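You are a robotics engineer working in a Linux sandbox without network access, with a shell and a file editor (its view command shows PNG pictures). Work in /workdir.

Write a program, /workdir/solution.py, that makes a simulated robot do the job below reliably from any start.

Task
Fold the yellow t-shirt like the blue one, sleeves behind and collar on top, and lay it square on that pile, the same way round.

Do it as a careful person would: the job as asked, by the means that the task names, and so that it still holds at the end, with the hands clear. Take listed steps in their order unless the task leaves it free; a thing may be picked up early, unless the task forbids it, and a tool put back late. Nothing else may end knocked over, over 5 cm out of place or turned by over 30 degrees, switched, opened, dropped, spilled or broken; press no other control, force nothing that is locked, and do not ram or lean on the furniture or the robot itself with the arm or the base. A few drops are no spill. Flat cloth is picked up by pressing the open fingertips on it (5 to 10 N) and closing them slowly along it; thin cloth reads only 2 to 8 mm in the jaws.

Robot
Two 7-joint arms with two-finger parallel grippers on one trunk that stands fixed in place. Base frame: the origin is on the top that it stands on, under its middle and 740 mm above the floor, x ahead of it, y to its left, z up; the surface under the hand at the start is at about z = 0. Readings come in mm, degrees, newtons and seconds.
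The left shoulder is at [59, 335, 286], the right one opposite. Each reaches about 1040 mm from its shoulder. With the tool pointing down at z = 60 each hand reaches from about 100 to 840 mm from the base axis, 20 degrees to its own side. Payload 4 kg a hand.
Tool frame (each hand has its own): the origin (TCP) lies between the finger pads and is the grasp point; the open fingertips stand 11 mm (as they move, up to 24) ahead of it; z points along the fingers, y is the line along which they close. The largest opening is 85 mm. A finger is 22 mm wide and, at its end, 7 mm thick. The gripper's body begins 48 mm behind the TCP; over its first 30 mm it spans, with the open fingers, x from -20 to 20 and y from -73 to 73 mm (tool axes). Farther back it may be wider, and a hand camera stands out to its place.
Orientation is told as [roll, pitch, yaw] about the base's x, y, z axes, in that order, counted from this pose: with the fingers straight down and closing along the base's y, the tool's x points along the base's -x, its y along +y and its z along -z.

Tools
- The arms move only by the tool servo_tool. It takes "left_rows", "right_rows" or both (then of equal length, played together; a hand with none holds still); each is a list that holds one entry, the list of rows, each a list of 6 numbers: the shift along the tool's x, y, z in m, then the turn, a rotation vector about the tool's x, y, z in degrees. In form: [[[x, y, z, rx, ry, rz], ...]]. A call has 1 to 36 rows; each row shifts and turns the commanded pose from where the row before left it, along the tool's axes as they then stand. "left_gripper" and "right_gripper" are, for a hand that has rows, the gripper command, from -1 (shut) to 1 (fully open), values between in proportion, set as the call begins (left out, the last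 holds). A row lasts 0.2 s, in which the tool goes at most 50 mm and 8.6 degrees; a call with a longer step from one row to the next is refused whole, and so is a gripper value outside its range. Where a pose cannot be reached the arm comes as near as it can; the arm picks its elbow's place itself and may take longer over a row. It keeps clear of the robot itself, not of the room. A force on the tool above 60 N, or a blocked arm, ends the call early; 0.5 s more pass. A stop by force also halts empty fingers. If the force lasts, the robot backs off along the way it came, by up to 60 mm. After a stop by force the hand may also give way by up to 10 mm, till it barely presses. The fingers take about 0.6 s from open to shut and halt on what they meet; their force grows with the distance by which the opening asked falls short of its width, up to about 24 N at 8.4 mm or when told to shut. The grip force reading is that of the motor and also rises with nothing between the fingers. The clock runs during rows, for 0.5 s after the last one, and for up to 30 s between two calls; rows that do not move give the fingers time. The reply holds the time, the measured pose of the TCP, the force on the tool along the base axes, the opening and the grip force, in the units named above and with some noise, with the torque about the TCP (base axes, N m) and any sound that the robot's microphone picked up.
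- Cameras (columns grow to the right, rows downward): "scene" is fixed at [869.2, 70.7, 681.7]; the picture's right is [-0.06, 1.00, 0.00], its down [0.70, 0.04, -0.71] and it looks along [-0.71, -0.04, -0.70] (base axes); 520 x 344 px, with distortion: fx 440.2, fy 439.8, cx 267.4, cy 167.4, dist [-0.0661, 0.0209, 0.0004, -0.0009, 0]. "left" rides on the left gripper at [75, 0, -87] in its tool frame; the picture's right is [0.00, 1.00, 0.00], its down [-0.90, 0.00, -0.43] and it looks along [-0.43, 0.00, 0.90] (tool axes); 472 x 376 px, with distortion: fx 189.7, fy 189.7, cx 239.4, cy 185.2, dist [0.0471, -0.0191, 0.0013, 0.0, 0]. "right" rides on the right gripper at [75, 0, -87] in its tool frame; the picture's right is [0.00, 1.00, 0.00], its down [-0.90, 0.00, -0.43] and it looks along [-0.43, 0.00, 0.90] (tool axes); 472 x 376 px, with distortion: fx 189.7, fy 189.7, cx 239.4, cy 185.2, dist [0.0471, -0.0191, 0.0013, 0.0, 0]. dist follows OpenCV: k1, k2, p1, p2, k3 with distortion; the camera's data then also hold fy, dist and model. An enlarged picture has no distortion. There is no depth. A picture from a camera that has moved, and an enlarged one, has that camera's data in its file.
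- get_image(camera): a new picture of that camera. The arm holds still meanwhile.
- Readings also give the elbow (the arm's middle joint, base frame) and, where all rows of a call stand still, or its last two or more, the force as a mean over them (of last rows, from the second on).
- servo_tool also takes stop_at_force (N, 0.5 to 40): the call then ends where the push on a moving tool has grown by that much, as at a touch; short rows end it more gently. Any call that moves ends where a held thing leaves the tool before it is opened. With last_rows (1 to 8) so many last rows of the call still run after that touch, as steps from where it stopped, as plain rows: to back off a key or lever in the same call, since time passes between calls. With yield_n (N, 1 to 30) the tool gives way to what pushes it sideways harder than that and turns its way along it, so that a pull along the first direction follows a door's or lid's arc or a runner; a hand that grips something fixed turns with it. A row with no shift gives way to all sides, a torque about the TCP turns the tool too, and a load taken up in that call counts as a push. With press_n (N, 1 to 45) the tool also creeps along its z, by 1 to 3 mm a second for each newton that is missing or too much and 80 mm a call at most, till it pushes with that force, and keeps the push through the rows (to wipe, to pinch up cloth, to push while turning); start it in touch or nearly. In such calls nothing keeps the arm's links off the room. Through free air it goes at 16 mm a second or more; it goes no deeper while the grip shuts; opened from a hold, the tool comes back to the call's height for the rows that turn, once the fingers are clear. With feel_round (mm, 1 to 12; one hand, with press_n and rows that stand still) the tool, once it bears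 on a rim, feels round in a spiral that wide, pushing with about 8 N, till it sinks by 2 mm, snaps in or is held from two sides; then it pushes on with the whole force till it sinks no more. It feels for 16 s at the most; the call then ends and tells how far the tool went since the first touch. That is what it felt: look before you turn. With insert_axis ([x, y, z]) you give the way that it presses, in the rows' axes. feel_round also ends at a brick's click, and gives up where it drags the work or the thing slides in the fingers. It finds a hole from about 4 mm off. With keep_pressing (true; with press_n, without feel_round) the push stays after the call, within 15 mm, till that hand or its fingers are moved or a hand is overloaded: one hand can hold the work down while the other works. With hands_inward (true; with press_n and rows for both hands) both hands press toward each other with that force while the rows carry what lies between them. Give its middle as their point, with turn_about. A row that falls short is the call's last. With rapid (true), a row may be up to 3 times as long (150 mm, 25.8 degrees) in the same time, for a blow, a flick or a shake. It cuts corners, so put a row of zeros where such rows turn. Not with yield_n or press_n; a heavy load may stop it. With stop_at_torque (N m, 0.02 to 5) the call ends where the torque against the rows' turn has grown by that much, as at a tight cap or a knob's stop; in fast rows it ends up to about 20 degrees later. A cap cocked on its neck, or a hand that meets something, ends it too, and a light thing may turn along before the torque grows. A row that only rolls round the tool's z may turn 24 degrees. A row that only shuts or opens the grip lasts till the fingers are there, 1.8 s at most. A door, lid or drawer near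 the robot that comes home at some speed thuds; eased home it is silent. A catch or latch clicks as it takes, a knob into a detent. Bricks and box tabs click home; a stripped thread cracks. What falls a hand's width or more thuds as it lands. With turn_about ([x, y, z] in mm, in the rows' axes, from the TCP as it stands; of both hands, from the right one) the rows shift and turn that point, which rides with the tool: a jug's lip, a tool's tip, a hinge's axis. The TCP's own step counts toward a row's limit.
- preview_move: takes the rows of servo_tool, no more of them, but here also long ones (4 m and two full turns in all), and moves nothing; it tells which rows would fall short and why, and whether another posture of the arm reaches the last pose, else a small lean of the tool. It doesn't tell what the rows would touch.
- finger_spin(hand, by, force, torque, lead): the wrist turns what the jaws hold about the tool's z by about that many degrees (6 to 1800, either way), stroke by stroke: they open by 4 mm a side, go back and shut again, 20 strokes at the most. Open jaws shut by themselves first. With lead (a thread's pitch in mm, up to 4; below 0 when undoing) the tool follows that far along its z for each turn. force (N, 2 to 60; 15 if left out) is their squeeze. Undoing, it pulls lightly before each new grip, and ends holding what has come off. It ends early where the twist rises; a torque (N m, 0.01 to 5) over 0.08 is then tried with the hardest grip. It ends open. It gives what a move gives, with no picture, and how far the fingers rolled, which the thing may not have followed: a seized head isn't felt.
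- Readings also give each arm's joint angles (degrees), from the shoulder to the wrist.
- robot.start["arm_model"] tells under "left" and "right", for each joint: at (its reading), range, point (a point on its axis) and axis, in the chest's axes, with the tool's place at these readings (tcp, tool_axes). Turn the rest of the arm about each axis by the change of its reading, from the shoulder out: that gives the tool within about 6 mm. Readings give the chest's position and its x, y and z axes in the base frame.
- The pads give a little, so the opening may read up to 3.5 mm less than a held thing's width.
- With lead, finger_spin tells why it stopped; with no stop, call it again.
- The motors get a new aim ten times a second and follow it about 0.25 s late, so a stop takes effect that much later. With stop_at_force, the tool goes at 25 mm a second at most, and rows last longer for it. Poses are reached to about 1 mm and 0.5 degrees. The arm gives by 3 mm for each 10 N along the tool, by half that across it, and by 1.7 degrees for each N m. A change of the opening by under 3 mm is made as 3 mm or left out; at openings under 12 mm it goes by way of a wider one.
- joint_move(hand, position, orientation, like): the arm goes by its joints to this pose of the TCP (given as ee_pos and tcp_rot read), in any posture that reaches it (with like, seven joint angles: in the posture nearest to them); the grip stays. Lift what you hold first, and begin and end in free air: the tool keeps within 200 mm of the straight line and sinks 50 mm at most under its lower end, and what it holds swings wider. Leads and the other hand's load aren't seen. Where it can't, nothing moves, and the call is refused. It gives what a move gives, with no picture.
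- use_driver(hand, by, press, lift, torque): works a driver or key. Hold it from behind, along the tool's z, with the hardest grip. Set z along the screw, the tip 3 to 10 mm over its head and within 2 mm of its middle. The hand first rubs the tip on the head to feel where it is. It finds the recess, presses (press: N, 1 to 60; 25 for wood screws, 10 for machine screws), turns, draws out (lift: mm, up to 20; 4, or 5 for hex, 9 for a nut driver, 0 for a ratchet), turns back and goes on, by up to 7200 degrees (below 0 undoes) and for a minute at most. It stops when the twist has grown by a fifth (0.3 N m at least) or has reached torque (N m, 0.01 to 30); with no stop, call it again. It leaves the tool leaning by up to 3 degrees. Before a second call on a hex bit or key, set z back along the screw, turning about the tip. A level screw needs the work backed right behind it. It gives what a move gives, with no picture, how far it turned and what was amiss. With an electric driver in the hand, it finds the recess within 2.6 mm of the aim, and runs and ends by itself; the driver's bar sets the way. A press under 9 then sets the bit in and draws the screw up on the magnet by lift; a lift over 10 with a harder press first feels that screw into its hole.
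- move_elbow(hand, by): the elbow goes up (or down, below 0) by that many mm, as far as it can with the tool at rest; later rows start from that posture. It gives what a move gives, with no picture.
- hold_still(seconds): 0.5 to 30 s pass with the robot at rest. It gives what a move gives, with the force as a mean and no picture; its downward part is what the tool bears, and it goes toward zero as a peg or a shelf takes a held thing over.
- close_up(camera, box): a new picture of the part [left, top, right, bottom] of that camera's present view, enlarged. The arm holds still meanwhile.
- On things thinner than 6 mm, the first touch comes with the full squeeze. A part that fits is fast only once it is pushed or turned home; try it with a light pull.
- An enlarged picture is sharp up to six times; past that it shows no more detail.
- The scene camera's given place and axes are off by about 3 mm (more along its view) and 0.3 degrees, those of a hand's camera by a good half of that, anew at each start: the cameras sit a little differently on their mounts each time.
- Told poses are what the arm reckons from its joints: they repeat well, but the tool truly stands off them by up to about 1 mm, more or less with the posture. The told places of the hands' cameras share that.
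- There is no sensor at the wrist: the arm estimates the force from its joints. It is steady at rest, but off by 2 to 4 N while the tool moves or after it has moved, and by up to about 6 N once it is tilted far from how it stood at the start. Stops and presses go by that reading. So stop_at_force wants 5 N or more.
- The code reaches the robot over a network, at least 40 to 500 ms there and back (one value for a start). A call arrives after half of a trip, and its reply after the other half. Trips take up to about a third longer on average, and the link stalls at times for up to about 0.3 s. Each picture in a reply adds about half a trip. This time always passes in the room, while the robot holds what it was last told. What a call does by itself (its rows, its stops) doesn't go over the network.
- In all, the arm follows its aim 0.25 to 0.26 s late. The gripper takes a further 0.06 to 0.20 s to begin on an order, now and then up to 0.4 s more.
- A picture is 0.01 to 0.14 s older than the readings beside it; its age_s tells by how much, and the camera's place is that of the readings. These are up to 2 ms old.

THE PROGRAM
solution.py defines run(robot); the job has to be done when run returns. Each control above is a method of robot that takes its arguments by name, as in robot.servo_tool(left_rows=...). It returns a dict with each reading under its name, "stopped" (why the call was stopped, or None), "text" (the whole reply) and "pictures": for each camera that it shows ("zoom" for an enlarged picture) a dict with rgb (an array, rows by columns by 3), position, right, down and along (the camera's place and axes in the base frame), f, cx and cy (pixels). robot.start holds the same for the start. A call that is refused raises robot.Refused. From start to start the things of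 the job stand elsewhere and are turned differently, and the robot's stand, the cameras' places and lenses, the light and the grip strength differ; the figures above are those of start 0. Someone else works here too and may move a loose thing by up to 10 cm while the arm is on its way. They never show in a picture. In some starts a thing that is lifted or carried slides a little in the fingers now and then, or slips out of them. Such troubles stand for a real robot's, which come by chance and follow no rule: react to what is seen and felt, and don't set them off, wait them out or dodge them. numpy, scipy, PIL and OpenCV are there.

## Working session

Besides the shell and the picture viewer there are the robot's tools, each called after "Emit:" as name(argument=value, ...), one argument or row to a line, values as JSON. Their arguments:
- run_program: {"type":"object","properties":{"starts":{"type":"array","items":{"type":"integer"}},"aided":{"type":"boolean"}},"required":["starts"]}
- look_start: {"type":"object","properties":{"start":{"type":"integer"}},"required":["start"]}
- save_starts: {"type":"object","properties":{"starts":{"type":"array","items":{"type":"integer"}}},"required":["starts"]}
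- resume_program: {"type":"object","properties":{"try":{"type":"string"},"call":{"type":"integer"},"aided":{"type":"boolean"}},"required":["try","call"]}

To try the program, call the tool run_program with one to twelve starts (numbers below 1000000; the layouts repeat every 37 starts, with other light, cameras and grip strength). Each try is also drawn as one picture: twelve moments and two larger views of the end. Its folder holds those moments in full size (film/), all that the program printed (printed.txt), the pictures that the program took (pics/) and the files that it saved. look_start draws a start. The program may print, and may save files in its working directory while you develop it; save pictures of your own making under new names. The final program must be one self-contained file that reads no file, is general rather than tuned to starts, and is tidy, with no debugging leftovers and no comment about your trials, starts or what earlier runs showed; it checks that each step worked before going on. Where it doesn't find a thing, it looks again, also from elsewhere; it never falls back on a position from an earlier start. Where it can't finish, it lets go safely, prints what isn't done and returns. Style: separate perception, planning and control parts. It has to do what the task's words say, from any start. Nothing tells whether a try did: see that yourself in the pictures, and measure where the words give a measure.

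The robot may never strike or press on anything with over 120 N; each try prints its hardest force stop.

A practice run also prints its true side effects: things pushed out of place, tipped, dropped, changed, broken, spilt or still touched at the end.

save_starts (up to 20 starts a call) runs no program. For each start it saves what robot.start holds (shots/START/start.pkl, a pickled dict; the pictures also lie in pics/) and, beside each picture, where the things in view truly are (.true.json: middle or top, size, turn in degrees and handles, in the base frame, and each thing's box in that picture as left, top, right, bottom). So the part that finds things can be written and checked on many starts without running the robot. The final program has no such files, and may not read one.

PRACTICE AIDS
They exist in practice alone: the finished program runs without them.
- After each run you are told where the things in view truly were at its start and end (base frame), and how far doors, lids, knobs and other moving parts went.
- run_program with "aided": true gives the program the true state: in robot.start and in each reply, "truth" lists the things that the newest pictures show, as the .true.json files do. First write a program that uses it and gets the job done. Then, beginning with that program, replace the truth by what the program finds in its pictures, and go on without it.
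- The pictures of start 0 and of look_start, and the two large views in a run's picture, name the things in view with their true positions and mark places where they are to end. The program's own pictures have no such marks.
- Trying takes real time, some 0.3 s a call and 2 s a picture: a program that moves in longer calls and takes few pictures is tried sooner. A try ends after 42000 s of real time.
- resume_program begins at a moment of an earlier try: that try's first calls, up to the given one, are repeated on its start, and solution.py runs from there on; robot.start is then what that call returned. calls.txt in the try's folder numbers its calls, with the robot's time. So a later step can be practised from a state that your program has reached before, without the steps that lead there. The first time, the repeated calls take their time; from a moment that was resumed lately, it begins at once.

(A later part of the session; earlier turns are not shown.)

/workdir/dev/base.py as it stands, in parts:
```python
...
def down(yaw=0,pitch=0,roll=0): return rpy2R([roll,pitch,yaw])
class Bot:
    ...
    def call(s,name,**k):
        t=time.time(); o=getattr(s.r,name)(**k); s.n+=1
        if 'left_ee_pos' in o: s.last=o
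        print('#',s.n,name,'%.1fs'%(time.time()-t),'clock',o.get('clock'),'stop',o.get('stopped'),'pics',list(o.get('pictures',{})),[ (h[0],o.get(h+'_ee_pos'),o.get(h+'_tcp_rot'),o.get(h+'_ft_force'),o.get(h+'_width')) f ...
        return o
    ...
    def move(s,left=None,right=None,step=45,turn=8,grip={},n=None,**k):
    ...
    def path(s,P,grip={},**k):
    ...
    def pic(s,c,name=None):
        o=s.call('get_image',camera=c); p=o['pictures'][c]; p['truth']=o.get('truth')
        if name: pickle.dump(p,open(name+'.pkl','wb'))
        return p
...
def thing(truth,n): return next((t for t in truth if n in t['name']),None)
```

```bash
cd /workdir; ls -R runs/004_start0; cat runs/004_start0/calls.txt; head -c 5000 runs/004_start0/printed.txt
```

```text
runs/004_start0:
calls.txt
film
film.png
l1.pkl
lz.pkl
pics
printed.txt
r1.pkl
rz.pkl
solution.py
sz.pkl

runs/004_start0/film:
00_0s.png
01_0s.png
02_0s.png
03_6s.png
04_6s.png
05_6s.png
06_6s.png
07_6s.png
08_6s.png
09_6s.png
10_6s.png
11_6s.png

runs/004_start0/pics:
000_left.json
000_left.png
000_right.json
000_right.png
000_scene.json
000_scene.png
002_left.json
002_left.png
003_right.json
003_right.png
004_zoom.json
004_zoom.png
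005_zoom.json
005_zoom.png
006_zoom.json
006_zoom.png
1 2.1 s servo_tool
2 2.2 s get_image
3 2.4 s get_image
4 2.6 s close_up
5 2.8 s close_up
6 2.9 s close_up
7 5.6 s hold_still
8 5.7 s preview_move
[{'name': 'yellow t-shirt', 'centre': [473.0, 36.0, 31.0], 'corners': [[537.0, -59.0, 7.0], [563.0, 46.0, 74.0], [408.0, 147.0, 2.0], [382.0, -21.0, 11.0]], 'top_z': 104.0, 'own_corners': [[505.0, 40.0, 2.0], [478.0, 53.0, 1.0], [419.0, 128.0, 1.0], [476.0, -69.0, 2.0]], 'lies_open': 0.21, 'neck': [427.0, 11.0, 2.0]}, {'name': 'folded blue t-shirt', 'centre': [540.0, 350.0, 31.0], 'size': [189.0, 229.0, 21.0], 'yaw': 64.0, 'tilt': 0, 'foot_top_z': [21.0, 42.0]}, {'name': 'folded red t-shirt', 'centre': [536.0, 356.0, 10.0], 'size': [189.0, 229.0, 21.0], 'yaw': 61.0, 'tilt': 0, 'foot_top_z': [-2.0, 22.0]}]
# 1 servo_tool 1.3s clock 2.1 stop None pics [] [('l', [479.8, 349.5, 260.1], [0.0, 24.9, 0.0], [1.1, -2.1, -1.0], 85.1), ('r', [430.3, -30.0, 260.8], [0.0, 25.0, 0.3], [-1.2, 0.6, 1.1], 85.1)]
clock: 2.1
left_ee_pos: [479.8, 349.5, 260.1]
left_tcp_rot: [0.0, 24.9, 0.0]
left_ft_force: [1.1, -2.1, -1.0]
left_moment: [0.28, 0.09, -0.18]
left_width: 85.1
left_grasp_force: 0.0
left_joint angles: [-21.4, 41.6, -38.9, 68.6, 18.6, 102.1, 164.6]
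left_elbow: [315.0, 436.9, 603.1]
right_ee_pos: [430.3, -30.0, 260.8]
right_tcp_rot: [0.0, 25.0, 0.3]
right_ft_force: [-1.2, 0.6, 1.1]
right_moment: [-0.06, -0.27, 0.05]
right_width: 85.1
right_grasp_force: 0.1
right_joint angles: [13.9, 46.4, -39.7, 59.4, 9.4, 99.6, 132.3]
right_elbow: [355.0, -264.0, 578.9]
left joints allow a turn about the tool's z of: [30.0, -360.0]
right joints allow a turn about the tool's z of: [350.0, -70.0]
chest position: [0.1, -0.0, 285.8]
chest axes: [[1.0, 0.0, 0.0], [0.0, 1.0, 0.0], [0.0, 0.0, 1.0]]
dict_keys(['stopped', 'text', 'clock', 'left_ee_pos', 'left_tcp_rot', 'left_ft_force', 'left_moment', 'left_width', 'left_grasp_force', 'left_joint angles', 'left_elbow', 'right_ee_pos', 'right_tcp_rot', 'right_ft_force', 'right_moment', 'right_width', 'right_grasp_force', 'right_joint angles', 'right_elbow', "left joints allow a turn about the tool's z of", "right joints allow a turn about the tool's z of", 'chest position', 'chest axes', 'truth', 'pictures'])
# 2 get_image 0.5s clock None stop None pics ['left'] []
# 3 get_image 0.4s clock None stop None pics ['right'] []
# 4 close_up 0.3s clock None stop None pics ['zoom'] []
{'position': array([447.9, 349.8, 370.7]), 'right': array([-1.5e-03,  1.0e+00, -8.0e-04]), 'down': array([1.    , 0.0015, 0.0087]), 'along': array([ 8.7e-03, -8.0e-04, -1.0e+00]), 'f': 325.5, 'cx': 234.9, 'cy': 277.5, 'age_s': 0.032, 'rgb': (376, 472, 3)}
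# 5 close_up 0.3s clock None stop None pics ['zoom'] []
# 6 close_up 0.4s clock None stop None pics ['zoom'] []
# 7 hold_still 1.5s clock 5.6 stop None pics [] []
clock: 5.6
left_ee_pos: [479.8, 349.6, 260.1]
left_tcp_rot: [0.0, 24.9, 0.1]
left_ft_force: [1.1, -2.1, -1.0]
left_mean force: [1.06, -2.12, -1.01]
left_moment: [0.26, 0.11, -0.15]
left_width: 85.1
left_grasp_force: 0.1
left_joint angles: [-21.4, 41.6, -38.9, 68.6, 18.6, 102.1, 164.6]
left_elbow: [315.0, 436.9, 603.1]
right_ee_pos: [430.3, -30.0, 260.7]
right_tcp_rot: [0.0, 25.0, 0.3]
right_ft_force: [-1.2, 0.7, 1.1]
right_mean force: [-1.25, 0.67, 1.11]
right_moment: [-0.07, -0.28, 0.06]
right_width: 85.1
right_grasp_force: 0.1
right_joint angles: [13.9, 46.4, -39.7, 59.4, 9.4, 99.6, 132.3]
right_elbow: [355.0, -264.0, 578.9]
chest position: [0.1, -0.0, 285.8]
chest axes: [[1.0, 0.0, 0.0], [0.0, 1.0, 0.0], [0.0, 0.0, 1.0]]
# 8 preview_move 0.3s clock None stop None pics [] [('l', None, None, None, None)]
{'stopped': None, 'text': 'left hand would fall short: row 1 (row 1: joint 6, 7 at its end (1 is at the shoulder); short by 415.0 mm and 0.0 degrees; no clear posture reaches the last pose from here)', 'left hand would fall short': 'row 1 (row 1: joint 6, 7 at its end (1 is at the shoulder); short by 415.0 mm and 0.0 degrees; no clear posture reaches the last pose from here)', 'truth': [{'name': 'yellow t-shirt', 'centre': [473.0, 36.0, 31.0], 'corners': [[537.0, -59.0, 7.0], [563.0, 46.0, 74.0], [408.0, 147.0, 2.0], [382.0, -21.0, 11.0]], 'top_z': 104.0, 'own_corners': [[505.0, 40.0, 2.0], [478.0, 53.0, 1.0], [419.0, 128.0, 1.0], [476.0, -69.0, 2.0]], 'lies_open': 0.21, 'neck': [427.0, 11.0, 2.0]}, {'name': 'folded blue t-shirt', 'centre': [540.0, 350.0, 31.0], 'size': [189.0, 229.0, 21.0], 'yaw': 64.0, 'tilt':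 0, 'foot_top_z': [21.0, 42.0]}, {'name': 'folded red t-shirt', 'centre': [536.0, 356.0, 10.0], 'size': [189.0, 229.0, 21.0], 'yaw': 61.0, 'tilt': 0, 'foot_top_z': [-2.0, 22.0]}], 'pictures': {}}
```

View /workdir/runs/004_start0/film.png

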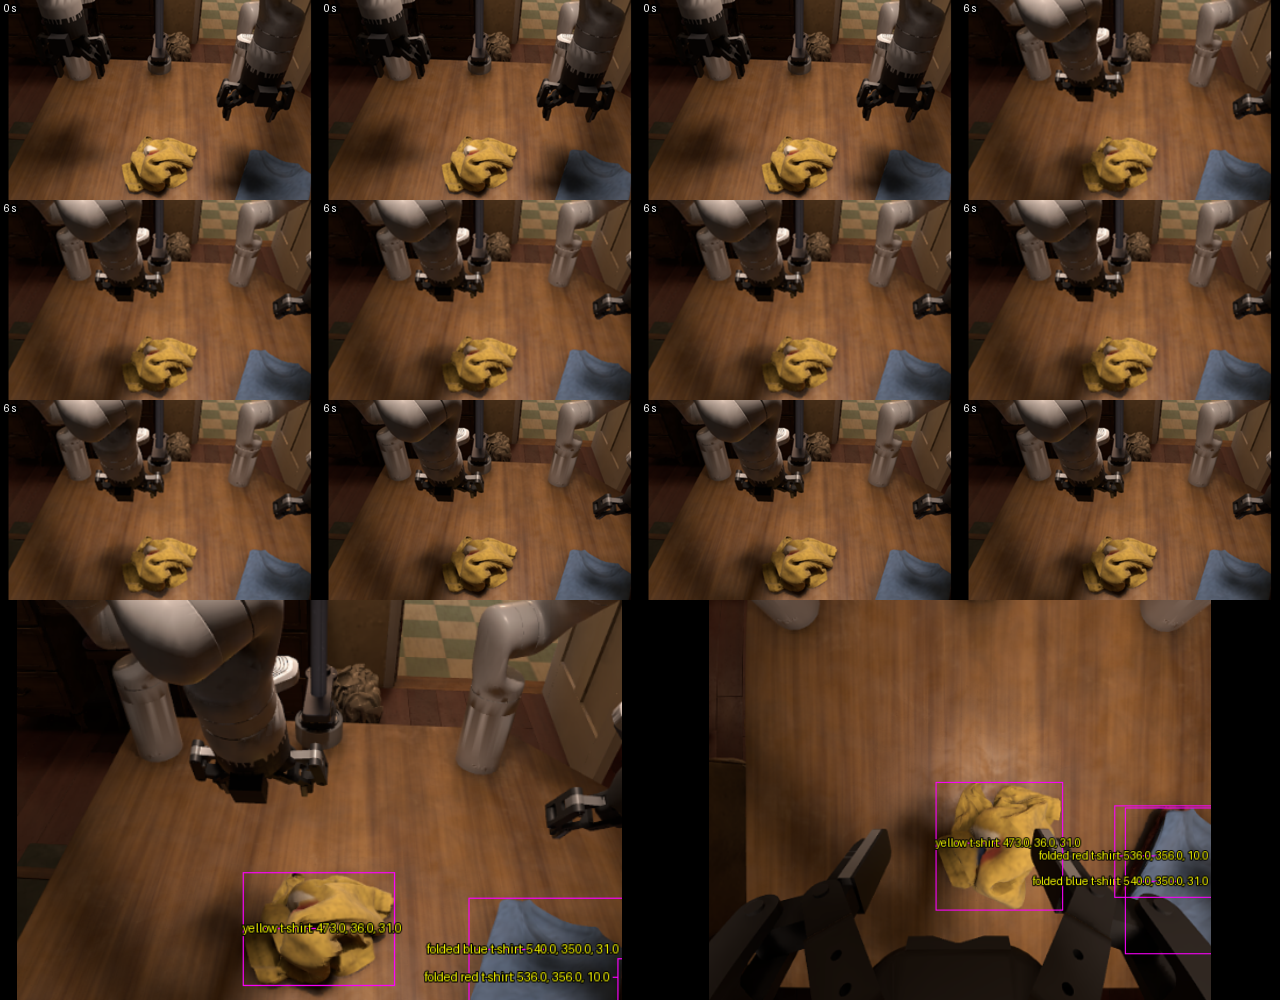

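```bash
cd /workdir; cat > dev/mont.py <<'E'
import sys,glob
from PIL import Image, ImageDraw
def mont(files,out,cols=3,scale=1.0):
    ims=[Image.open(f).convert('RGB') for f in files]
    w=int(max(i.width for i in ims)*scale); h=int(max(i.height for i in ims)*scale)
    rows=(len(ims)+cols-1)//cols
    W=Image.new('RGB',(w*cols,h*rows))
    for k,(i,f) in enumerate(zip(ims,files)):
        i=i.resize((int(i.width*scale),int(i.height*scale)),Image.LANCZOS)
        d=ImageDraw.Draw(i); p=f.split('/'); lab=(p[1] if len(p)>2 else '')+' '+p[-1][:-4]
        d.rectangle([0,0,6*len(lab)+4,12],fill=(0,0,0)); d.text((2,0),lab,fill=(255,255,255))
        W.paste(i,(w*(k%cols),h*(k//cols)))
    W.save(out,quality=88)
if __name__=='__main__':
    mont(sys.argv[4:],sys.argv[1],int(sys.argv[2]),float(sys.argv[3]))
E
python3 dev/mont.py tmp/m.jpg 2 1.5 runs/004_start0/pics/00{2,4,5,6}*.png
```

```text
(no output)
```

View /workdir/tmp/m.jpg

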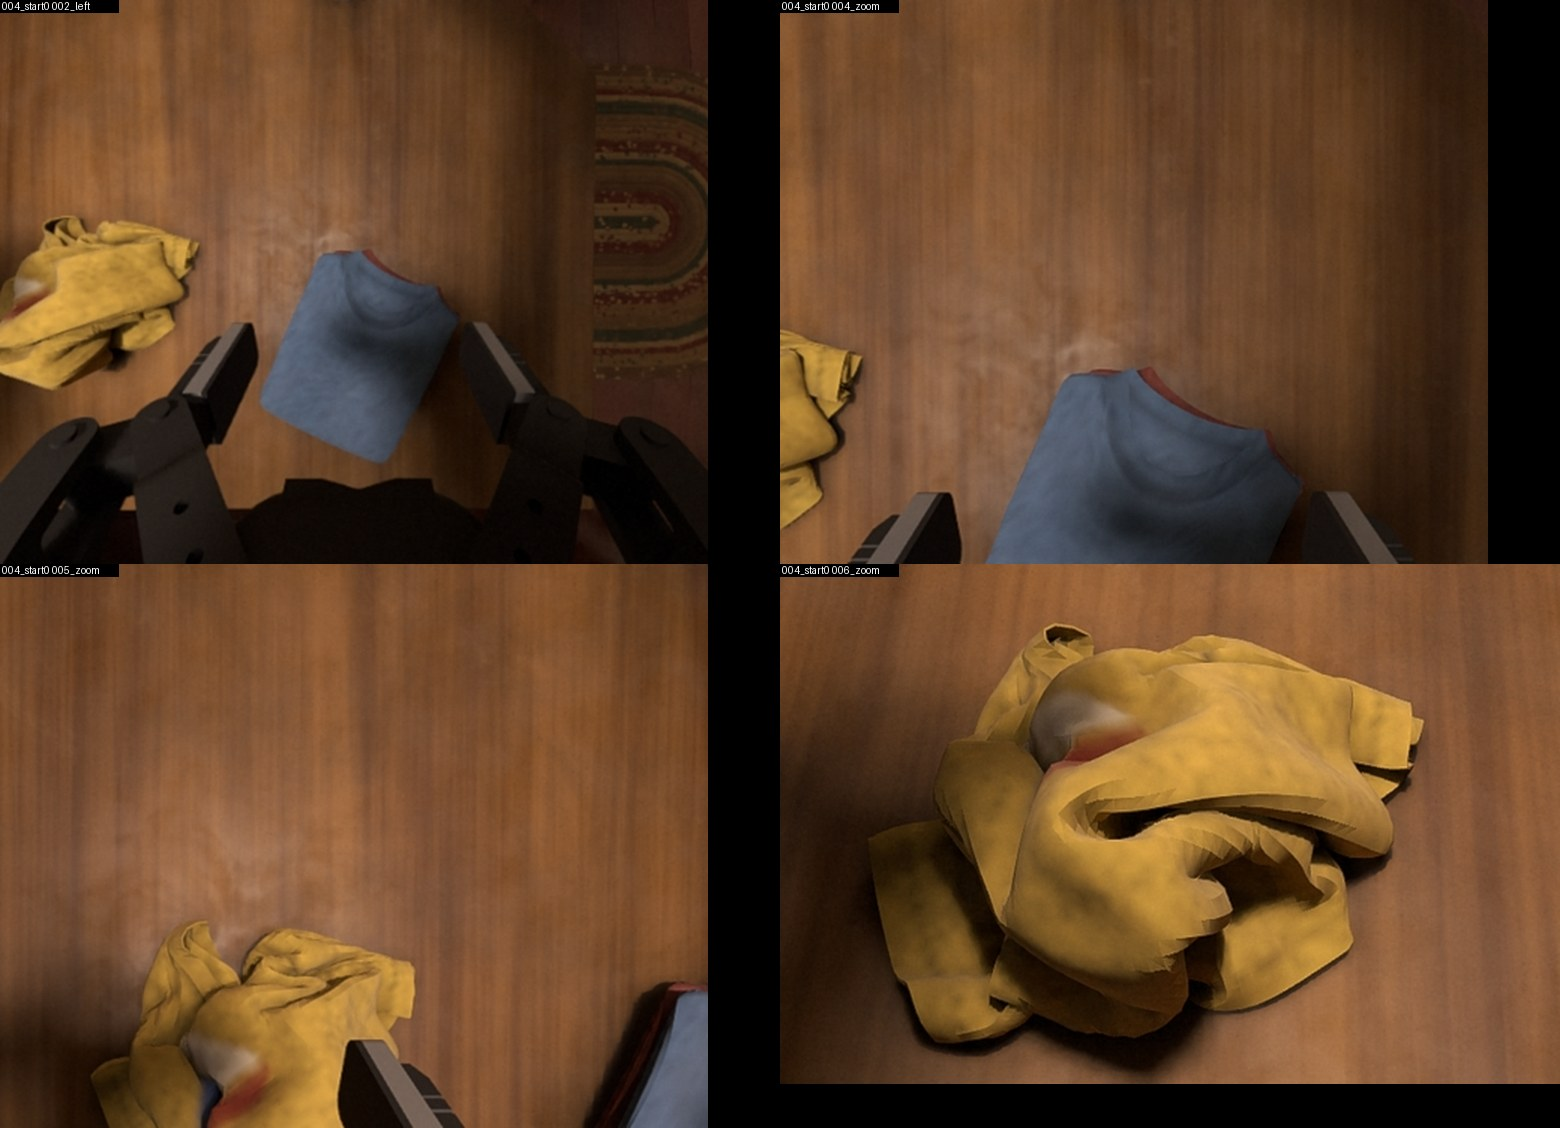

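```bash
cd /workdir; cat >> dev/base.py <<'E'
def Y(b):
    t=thing(b.last.get('truth') or [],'yellow'); print('   Y',t); return t
def proj(p,X):
    d=np.atleast_2d(X)-p['position']; x=d@p['right']/(d@p['along']); y=d@p['down']/(d@p['along'])
    return np.c_[x*p['f']+p['cx'],y*p['f']+p['cy']]
E
cat > dev/e2.py <<'E'
def run(robot):
    b=Bot(robot)
    L=np.array([425,118,0]);R=np.array([478,-58,0])
    b.move(left=(L+[0,20,120],down(0,0,-15)),right=(R+[0,-20,120],down(0,0,15)),grip={'left':0,'right':0})
    b.move(left=(L+[0,0,35],None),right=(R+[0,0,35],None))
    b.pic('scene'); b.pic('left'); b.pic('right')
    for h,P in(('left',L),('right',R)):
        b.move(**{h:(P+[0,0,0],None)},stop_at_force=6,step=5)
        b.move(**{h:b.cmd[h]},n=8,press_n=7,grip={h:-1})
        print(b.last['text'])
    b.pic('scene'); b.pic('left'); b.pic('right')
    b.move(left=(L+[0,20,200],None),right=(R+[0,-20,200],None),step=30);Y(b)
    b.pic('scene'); b.pic('left'); b.pic('right')
    b.move(left=([400,200,480],down(0,0,-60)),right=([400,-200,480],down(0,0,60)),step=30);Y(b)
    b.pic('scene'); b.pic('left'); b.pic('right')
    b.call('hold_still',seconds=2);Y(b)
    b.pic('scene')
E
cat dev/base.py dev/e2.py > solution.py
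```

```text
(no output)
```

Emit:
run_program(
  starts=[0],
  aided=true,
)

```text
start 0: the program ran to its end; ended at 29 s after 22 calls; force stops 0; side effects: child tee is still touched; picture: runs/005_start0/film.png
truly, at the start (base frame, mm): yellow t-shirt middle [473.0, 36.0, 31.0], its own corners (two of the hem, then the upper outer ends) [[505.0, 40.0, 2.0], [478.0, 53.0, 1.0], [419.0, 128.0, 1.0], [476.0, -69.0, 2.0]], the middle of its top edge [427.0, 11.0, 2.0], 21% lying open; folded blue t-shirt middle [540.0, 350.0, 31.0], turned 64.0 degrees; folded red t-shirt middle [536.0, 356.0, 10.0], turned 61.0 degrees
truly, at the end (base frame, mm): yellow t-shirt middle [410.0, 48.0, 374.0], its own corners (two of the hem, then the upper outer ends) [[435.0, -22.0, 167.0], [422.0, 222.0, 268.0], [401.0, 179.0, 441.0], [404.0, -180.0, 467.0]], the middle of its top edge [385.0, 17.0, 314.0], 20% lying open
t: [15.1, -0.1, 0.1]
right_ft_force: [-1.3, 1.4, 8.8]
right_mean force: [-1.18, 1.58, 7.75]
right_moment: [-0.26, -0.22, 0.05]
right_width: 5.9
right_grasp_force: 3.1
right_joint angles: [3.9, 49.3, -32.6, 102.7, 22.9, 28.0, 135.1]
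right_elbow: [376.0, -315.0, 563.0]
right joints allow a turn about the tool's z of: [360.0, -80.0]
chest position: [0.1, -0.0, 285.8]
chest axes: [[1.0, 0.0, 0.0002], [0.0, 1.0, 0.0], [-0.0002, 0.0, 1.0]]
# 10 get_image 4.9s clock None stop None pics ['scene'] []
# 11 get_image 6.7s clock None stop None pics ['left'] []
# 12 get_image 6.8s clock None stop None pics ['right'] []
# 13 servo_tool 59.1s clock 22.2 stop None pics [] [('l', [424.6, 138.5, 200.6], [-14.8, -0.1, 0.2], [0.3, -0.3, -2.6], 6.3), ('r', [478.1, -77.6, 196.3], [14.9, 0.2, 0.1], [-0.2, -0.3, 0.8], 3.3)]
   Y {'name': 'yellow t-shirt', 'centre': [467.0, 53.0, 80.0], 'corners': [[404.0, -40.0, 45.0], [543.0, -72.0, 147.0], [518.0, 129.0, 47.0], [390.0, 147.0, 135.0]], 'top_z': 192.0, 'own_corners': [[503.0, 48.0, 1.0], [445.0, 107.0, 2.0], [426.0, 144.0, 154.0], [482.0, -72.0, 177.0]], 'lies_open': 0.23, 'neck': [417.0, 35.0, 2.0]}
# 14 get_image 2.7s clock None stop None pics ['scene'] []
# 15 get_image 4.6s clock None stop None pics ['left'] []
# 16 get_image 4.1s clock None stop None pics ['right'] []
# 17 servo_tool 57.5s clock 25.7 stop None pics [] [('l', [400.2, 200.4, 480.9], [-60.0, -0.1, 0.0], [-0.1, -1.5, -3.7], 5.9), ('r', [400.8, -198.1, 477.5], [59.8, 0.1, 0.3], [-1.9, 2.3, 2.0], 3.3)]
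   Y {'name': 'yellow t-shirt', 'centre': [410.0, 48.0, 375.0], 'corners': [[396.0, -182.0, 468.0], [421.0, -191.0, 466.0], [437.0, 224.0, 267.0], [376.0, 188.0, 470.0]], 'top_z': 478.0, 'own_corners': [[429.0, -23.0, 167.0], [427.0, 219.0, 268.0], [401.0, 179.0, 441.0], [404.0, -180.0, 467.0]], 'lies_open': 0.19, 'neck': [389.0, 18.0, 314.0]}
# 18 get_image 2.3s clock None stop None pics ['scene'] []
# 19 get_image 3.8s clock None stop None pics ['left'] []
# 20 get_image 4.0s clock None stop None pics ['right'] []
# 21 hold_still 59.8s clock 28.8 stop None pics [] []
   Y {'name': 'yellow t-shirt', 'centre': [410.0, 48.0, 374.0], 'corners': [[397.0, -182.0, 468.0], [421.0, -190.0, 466.0], [432.0, 227.0, 266.0], [361.0, 174.0, 431.0]], 'top_z': 477.0, 'own_corners': [[435.0, -22.0, 167.0], [422.0, 222.0, 268.0], [401.0, 179.0, 441.0], [404.0, -180.0, 467.0]], 'lies_open': 0.2, 'neck': [385.0, 17.0, 314.0]}
# 22 get_image 2.7s clock None stop None pics ['scene'] []
```

```bash
cd /workdir; grep '^#' runs/005_start0/printed.txt | cut -c1-260; python3 dev/mont.py tmp/m.jpg 3 1.0 $(ls runs/005_start0/pics/*.png | tail -n 13 | head -n 12)
```

```text
# 1 servo_tool 1.0s clock 1.6 stop None pics [] [('l', [424.8, 138.5, 120.1], [-14.9, 0.0, 0.2], [1.0, 0.7, 0.0], 42.5), ('r', [477.9, -77.2, 120.0], [14.8, 0.2, 0.2], [-1.1, 1.2, 0.0], 42.9)]
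# 2 servo_tool 5.3s clock 2.8 stop None pics [] [('l', [424.8, 118.7, 35.6], [-15.1, 0.1, 0.2], [1.3, -0.6, -0.1], 42.5), ('r', [477.9, -57.6, 34.7], [14.8, 0.1, 0.2], [-0.3, 1.4, 0.8], 42.9)]
# 3 get_image 1.7s clock None stop None pics ['scene'] []
# 4 get_image 2.0s clock None stop None pics ['left'] []
# 5 get_image 2.0s clock None stop None pics ['right'] []
# 6 servo_tool 11.3s clock 4.4 stop stopped in row 3 (left hand): the force on the tool changed by as much as was asked; the commanded pose now lies on the row's line, as far along as the tool got pics [] [('l', [425.2, 118.5, 32.9], [-15.0, 0.1, 0.1], [1.0, -
# 7 servo_tool 83.8s clock 11.4 stop None pics [] [('l', [425.4, 116.7, 30.2], [-14.8, -0.1, 0.1], [-0.1, 0.4, 7.4], 6.7)]
# 8 servo_tool 18.6s clock 12.8 stop stopped in row 4 (right hand): the force on the tool changed by as much as was asked; the commanded pose now lies on the row's line, as far along as the tool got pics [] [('r', [478.2, -57.2, 28.0], [14.8, 0.1, 0.2], [-0.9,
# 9 servo_tool 158.6s clock 19.8 stop None pics [] [('r', [478.5, -56.2, 26.2], [15.1, -0.1, 0.1], [-1.3, 1.4, 8.8], 5.9)]
# 10 get_image 4.9s clock None stop None pics ['scene'] []
# 11 get_image 6.7s clock None stop None pics ['left'] []
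# 12 get_image 6.8s clock None stop None pics ['right'] []
# 13 servo_tool 59.1s clock 22.2 stop None pics [] [('l', [424.6, 138.5, 200.6], [-14.8, -0.1, 0.2], [0.3, -0.3, -2.6], 6.3), ('r', [478.1, -77.6, 196.3], [14.9, 0.2, 0.1], [-0.2, -0.3, 0.8], 3.3)]
# 14 get_image 2.7s clock None stop None pics ['scene'] []
# 15 get_image 4.6s clock None stop None pics ['left'] []
# 16 get_image 4.1s clock None stop None pics ['right'] []
# 17 servo_tool 57.5s clock 25.7 stop None pics [] [('l', [400.2, 200.4, 480.9], [-60.0, -0.1, 0.0], [-0.1, -1.5, -3.7], 5.9), ('r', [400.8, -198.1, 477.5], [59.8, 0.1, 0.3], [-1.9, 2.3, 2.0], 3.3)]
# 18 get_image 2.3s clock None stop None pics ['scene'] []
# 19 get_image 3.8s clock None stop None pics ['left'] []
# 20 get_image 4.0s clock None stop None pics ['right'] []
# 21 hold_still 59.8s clock 28.8 stop None pics [] []
# 22 get_image 2.7s clock None stop None pics ['scene'] []
```

View /workdir/tmp/m.jpg

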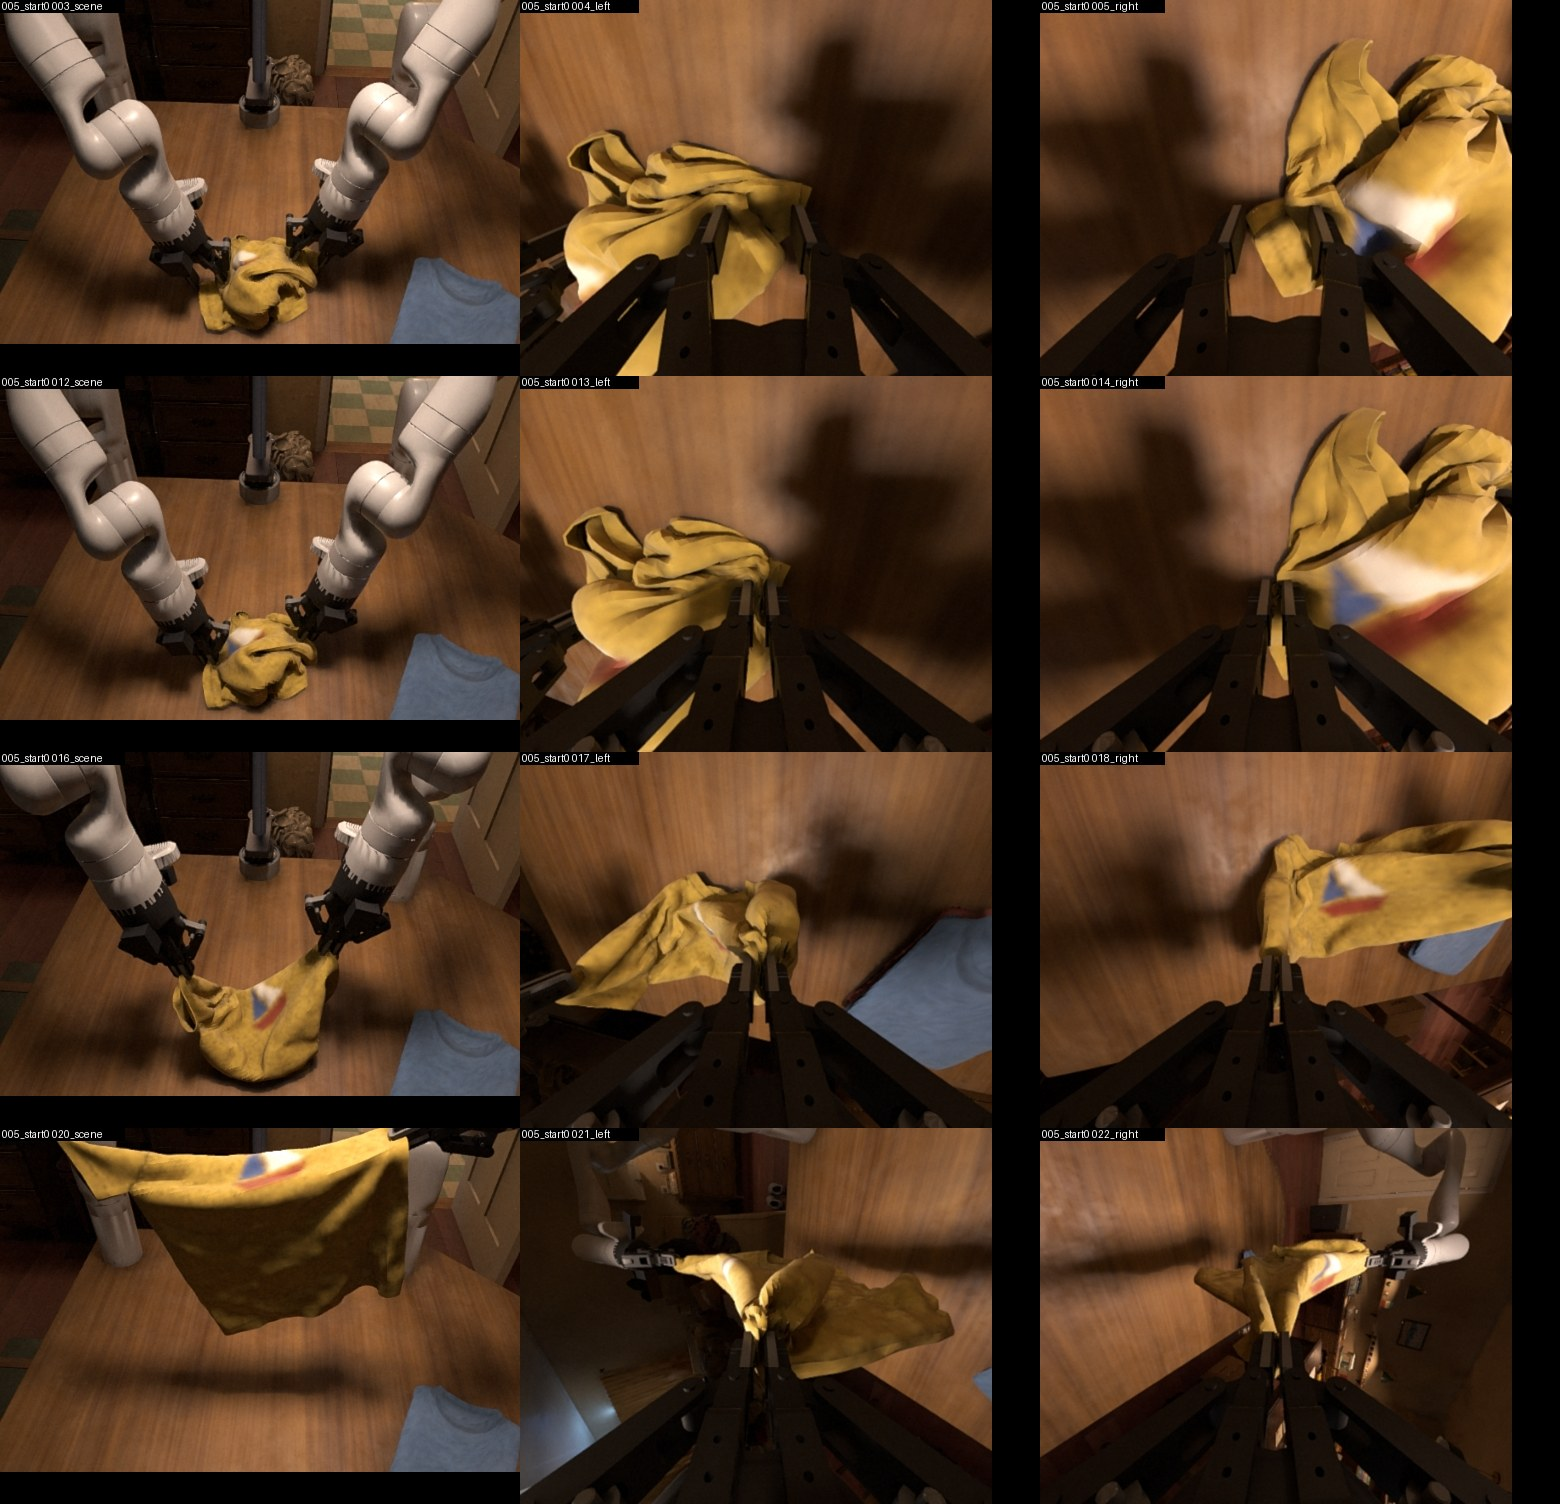

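```bash
cd /workdir; cat > dev/warp.py <<'E'
import numpy as np, cv2, pickle, json
def project(p,X):
    d=X-np.asarray(p['position']); z=d@np.asarray(p['along']); zz=np.where(z>1,z,1)
    x=d@np.asarray(p['right'])/zz; y=d@np.asarray(p['down'])/zz
    r2=x*x+y*y
    if 'dist' in p:
        k1,k2,p1,p2,k3=p['dist']; g=1+k1*r2+k2*r2*r2+k3*r2**3
        x,y=x*g+2*p1*x*y+p2*(r2+2*x*x),y*g+p1*(r2+2*y*y)+2*p2*x*y
    u=x*p['f']+p['cx']; v=y*p.get('fy',p['f'])+p['cy']
    bad=(z<=1)|(r2>2.8)
    return np.where(bad,-99,u),np.where(bad,-99,v)
def top(p,x0,x1,y0,y1,res,z=0):
    xs=np.arange(x0,x1,res); ys=np.arange(y0,y1,res)
    X=np.stack([*np.meshgrid(xs,ys,indexing='ij'),np.full((len(xs),len(ys)),z)],-1).astype(float)
    u,v=project(p,X); h,w=p['rgb'].shape[:2]
    return cv2.remap(p['rgb'],u.astype('f4'),v.astype('f4'),cv2.INTER_LINEAR),(u>=0)&(v>=0)&(u<w-1)&(v<h-1),u,v
def load(f):
    p=json.load(open(f[:-4]+'.json')); p={k:(np.array(v) if isinstance(v,list) else v) for k,v in p.items()}
    p['rgb']=cv2.imread(f)[...,::-1].copy(); return p
E
python3 - <<'E'
import sys; sys.path.insert(0,'dev')
from warp import *
ims=[]
for s in range(37):
    d=pickle.load(open(f'shots/{s}/start.pkl','rb'))
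    out=None
    for c in['left','right','scene']:
        p=d['pictures'][c]; im,ok,u,v=top(p,-400,1000,-900,900,6)
        if c!='scene': ok&=~((v>215)&(im.max(-1)<70))&(v<290)
        if out is None: out=np.zeros_like(im)
        sc=lambda a:(a[...,0].astype(int)-a[...,2])
        m=ok&((sc(im)>sc(out))|(out.max(-1)==0)); out[m]=im[m]
    out=np.clip((out/255.)**0.7*255,0,255).astype('u1')
    P=lambda x,y:(int((y+900)/6),int((x+400)/6))
    for x,y in[(0,0),(60,330),(60,-330)]: cv2.circle(out,P(x,y),8,(0,255,0),1)
    cv2.rectangle(out,P(150,-270),P(600,270),(0,255,255),1)
    cv2.putText(out,str(s),(3,15),0,0.6,(255,255,255),2)
    ims.append(out)
ims+= [ims[0]*0]*3
for k in range(2):
    W=np.vstack([np.hstack(ims[k*20+r*5:k*20+r*5+5]) for r in range(4)])
    cv2.imwrite(f'tmp/top{k}.jpg',W[...,::-1])
E
```

```text
(no output)
```

View /workdir/tmp/top0.jpg

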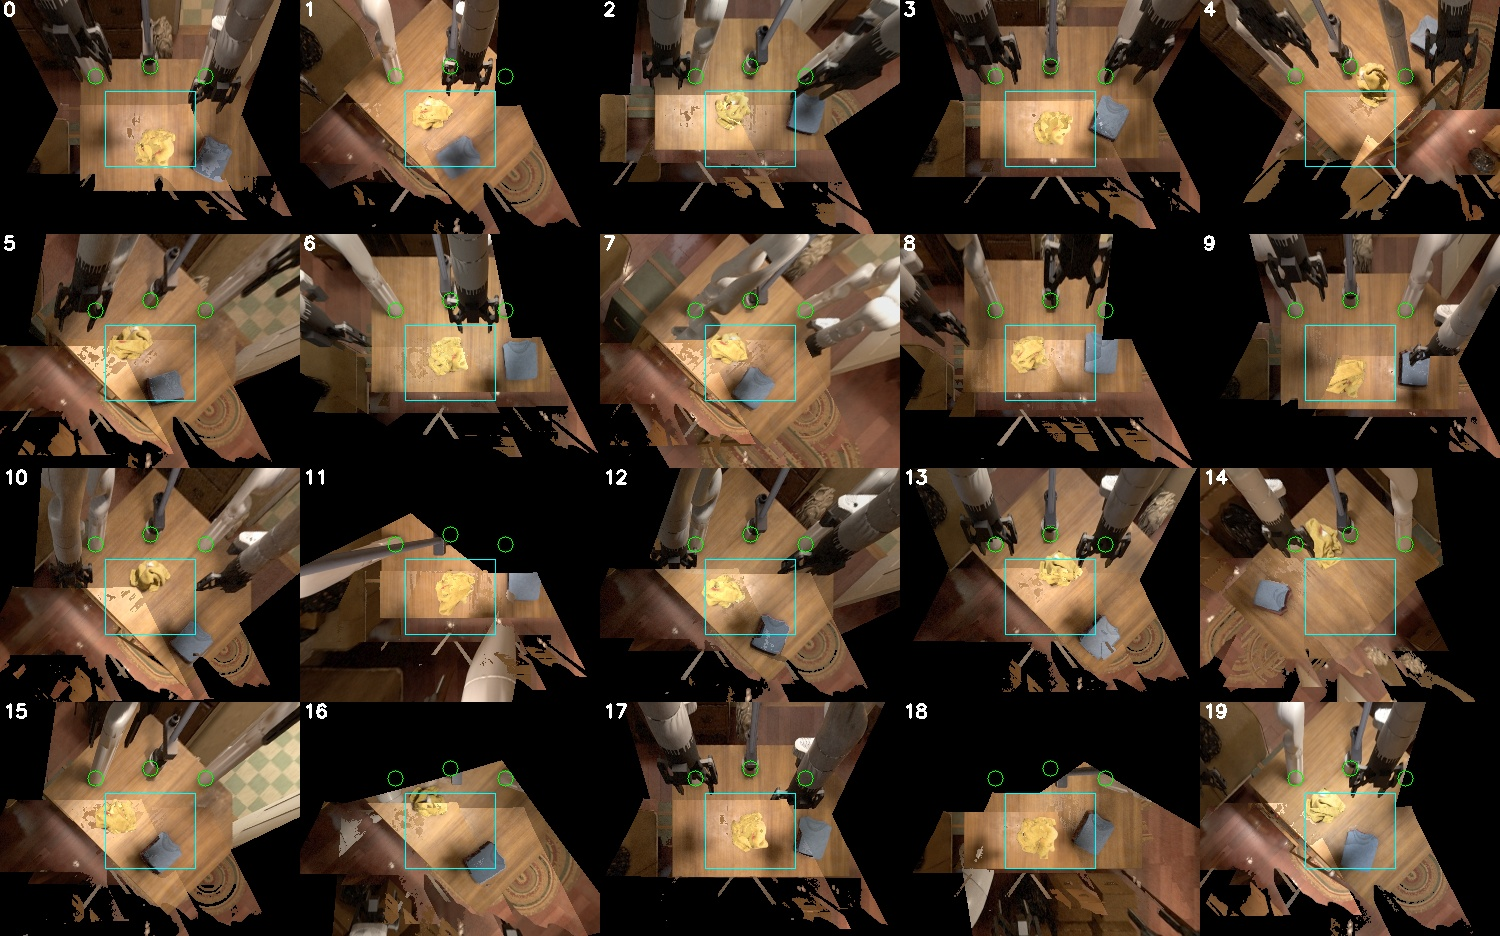

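View /workdir/tmp/top1.jpg

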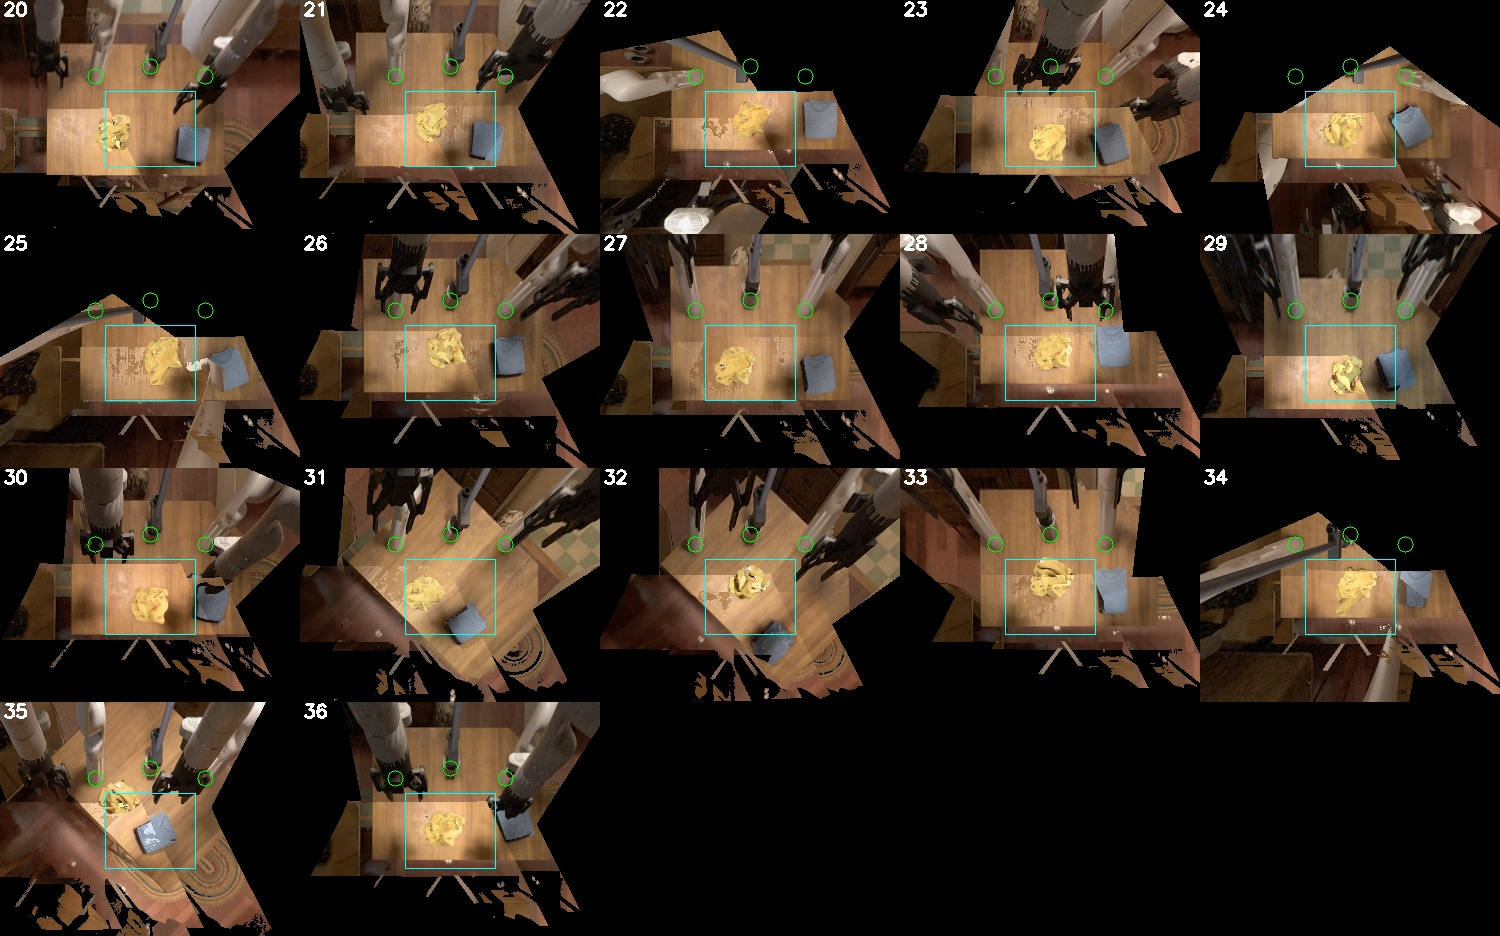

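Emit:
save_starts(
  starts=[37,74,111,148,185,222,259,296,333,370,407],
)

```text
shots/37: start.pkl, pics/000_scene.true.json, pics/000_right.true.json, pics/000_left.true.json
shots/74: start.pkl, pics/000_scene.true.json, pics/000_right.true.json, pics/000_left.true.json
shots/111: start.pkl, pics/000_scene.true.json, pics/000_right.true.json, pics/000_left.true.json
shots/148: start.pkl, pics/000_scene.true.json, pics/000_right.true.json, pics/000_left.true.json
shots/185: start.pkl, pics/000_scene.true.json, pics/000_right.true.json, pics/000_left.true.json
shots/222: start.pkl, pics/000_scene.true.json, pics/000_right.true.json, pics/000_left.true.json
shots/259: start.pkl, pics/000_scene.true.json, pics/000_right.true.json, pics/000_left.true.json
shots/296: start.pkl, pics/000_scene.true.json, pics/000_right.true.json, pics/000_left.true.json
shots/333: start.pkl, pics/000_scene.true.json, pics/000_right.true.json, pics/000_left.true.json
shots/370: start.pkl, pics/000_scene.true.json, pics/000_right.true.json, pics/000_left.true.json
shots/407: start.pkl, pics/000_scene.true.json, pics/000_right.true.json, pics/000_left.true.json
```

```bash
cd /workdir; python3 - <<'E'
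import pickle,json,numpy as np
for s in [0,37,74,111,148,185,222,259,296,333,370,407]:
    d=pickle.load(open(f'shots/{s}/start.pkl','rb'))
    t=json.load(open(f'shots/{s}/pics/000_left.true.json'))['things']
    print(s,d['pictures']['scene']['position'],d['pictures']['scene']['f'],d['left_ee_pos'],d['right_ee_pos'],[(x['centre'],x.get('own_corners'),x.get('yaw')) for x in t][:2],int(d['pictures']['scene']['rgb'].sum()))
E
```

```text
0 [869.2  70.7 681.7] 440.2 [491.5, 231.1, 263.6] [436.6, -145.0, 322.9] [([473.0, 36.0, 31.0], [[505.0, 40.0, 2.0], [478.0, 53.0, 1.0], [419.0, 128.0, 1.0], [476.0, -69.0, 2.0]], None), ([540.0, 350.0, 31.0], None, 64.0)] 32097456
37 [1251.3   70.   738.4] 440.2 [429.3, 164.2, 298.7] [437.3, -140.6, 279.8] [([473.0, 36.0, 31.0], [[505.0, 41.0, 2.0], [478.0, 53.0, 1.0], [419.0, 128.0, 1.0], [476.0, -69.0, 2.0]], None), ([540.0, 350.0, 31.0], None, 64.0)] 33519342
74 [683.3 334.1 747.9] 440.2 [408.9, 210.3, 311.5] [491.1, -233.5, 284.9] [([473.0, 36.0, 31.0], [[505.0, 41.0, 2.0], [478.0, 53.0, 1.0], [419.0, 128.0, 1.0], [476.0, -69.0, 2.0]], None), ([540.0, 350.0, 31.0], None, 64.0)] 30435525
111 [ 912.  -266.   579.4] 440.2 [481.2, 253.3, 325.2] [428.1, -168.1, 358.6] [([473.0, 36.0, 31.0], [[505.0, 40.0, 2.0], [478.0, 53.0, 1.0], [419.0, 128.0, 1.0], [476.0, -69.0, 2.0]], None), ([540.0, 350.0, 31.0], None, 64.0)] 31972680
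148 [810.2 224.4 736.6] 440.2 [406.6, 212.4, 279.2] [485.0, -246.8, 307.7] [([473.0, 36.0, 31.0], [[505.0, 40.0, 2.0], [478.0, 53.0, 1.0], [419.0, 128.0, 1.0], [476.0, -69.0, 2.0]], None), ([540.0, 350.0, 31.0], None, 64.0)] 27921926
185 [  39.6 -347.7  637.8] 440.2 [420.9, 184.4, 316.3] [436.9, -145.1, 263.4] [([473.0, 36.0, 31.0], [[505.0, 41.0, 2.0], [478.0, 53.0, 1.0], [419.0, 128.0, 1.0], [476.0, -69.0, 2.0]], None), ([540.0, 350.0, 31.0], None, 64.0)] 32436960
222 [920.6  72.1 624.7] 440.2 [435.8, 146.9, 295.8] [493.4, -228.8, 304.0] [([473.0, 36.0, 31.0], [[505.0, 40.0, 2.0], [478.0, 53.0, 1.0], [419.0, 128.0, 1.0], [476.0, -69.0, 2.0]], None), ([540.0, 350.0, 31.0], None, 64.0)] 32502605
259 [ 806.6 -209.2  690.9] 440.2 [433.9, 152.4, 326.1] [424.8, -177.6, 347.1] [([473.0, 36.0, 31.0], [[505.0, 41.0, 2.0], [478.0, 53.0, 1.0], [419.0, 128.0, 1.0], [476.0, -69.0, 2.0]], None), ([540.0, 350.0, 31.0], None, 64.0)] 29897809
296 [ 777.7 -161.6  741.5] 440.2 [433.6, 153.2, 289.6] [420.5, -184.1, 354.5] [([473.0, 36.0, 31.0], [[505.0, 40.0, 2.0], [478.0, 53.0, 1.0], [419.0, 128.0, 1.0], [476.0, -69.0, 2.0]], None), ([540.0, 350.0, 31.0], None, 64.0)] 32929715
333 [943.9 222.3 548. ] 440.2 [415.3, 198.8, 354.7] [432.8, -154.6, 321.7] [([473.0, 36.0, 31.0], [[505.0, 41.0, 2.0], [478.0, 53.0, 1.0], [419.0, 128.0, 1.0], [476.0, -69.0, 2.0]], None), ([540.0, 350.0, 31.0], None, 64.0)] 33720052
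370 [ 882.1 -106.9  685.5] 440.2 [427.9, 168.3, 311.8] [484.5, -246.4, 282.9] [([473.0, 36.0, 31.0], [[505.0, 40.0, 2.0], [478.0, 53.0, 1.0], [419.0, 128.0, 1.0], [476.0, -69.0, 2.0]], None), ([540.0, 350.0, 31.0], None, 64.0)] 29755302
407 [805.7  -9.2 724.7] 440.2 [424.6, 176.7, 335.5] [360.3, -110.6, 352.1] [([473.0, 36.0, 31.0], [[505.0, 41.0, 2.0], [478.0, 53.0, 1.0], [419.0, 128.0, 1.0], [476.0, -69.0, 2.0]], None), ([540.0, 350.0, 31.0], None, 64.0)] 33512636
```

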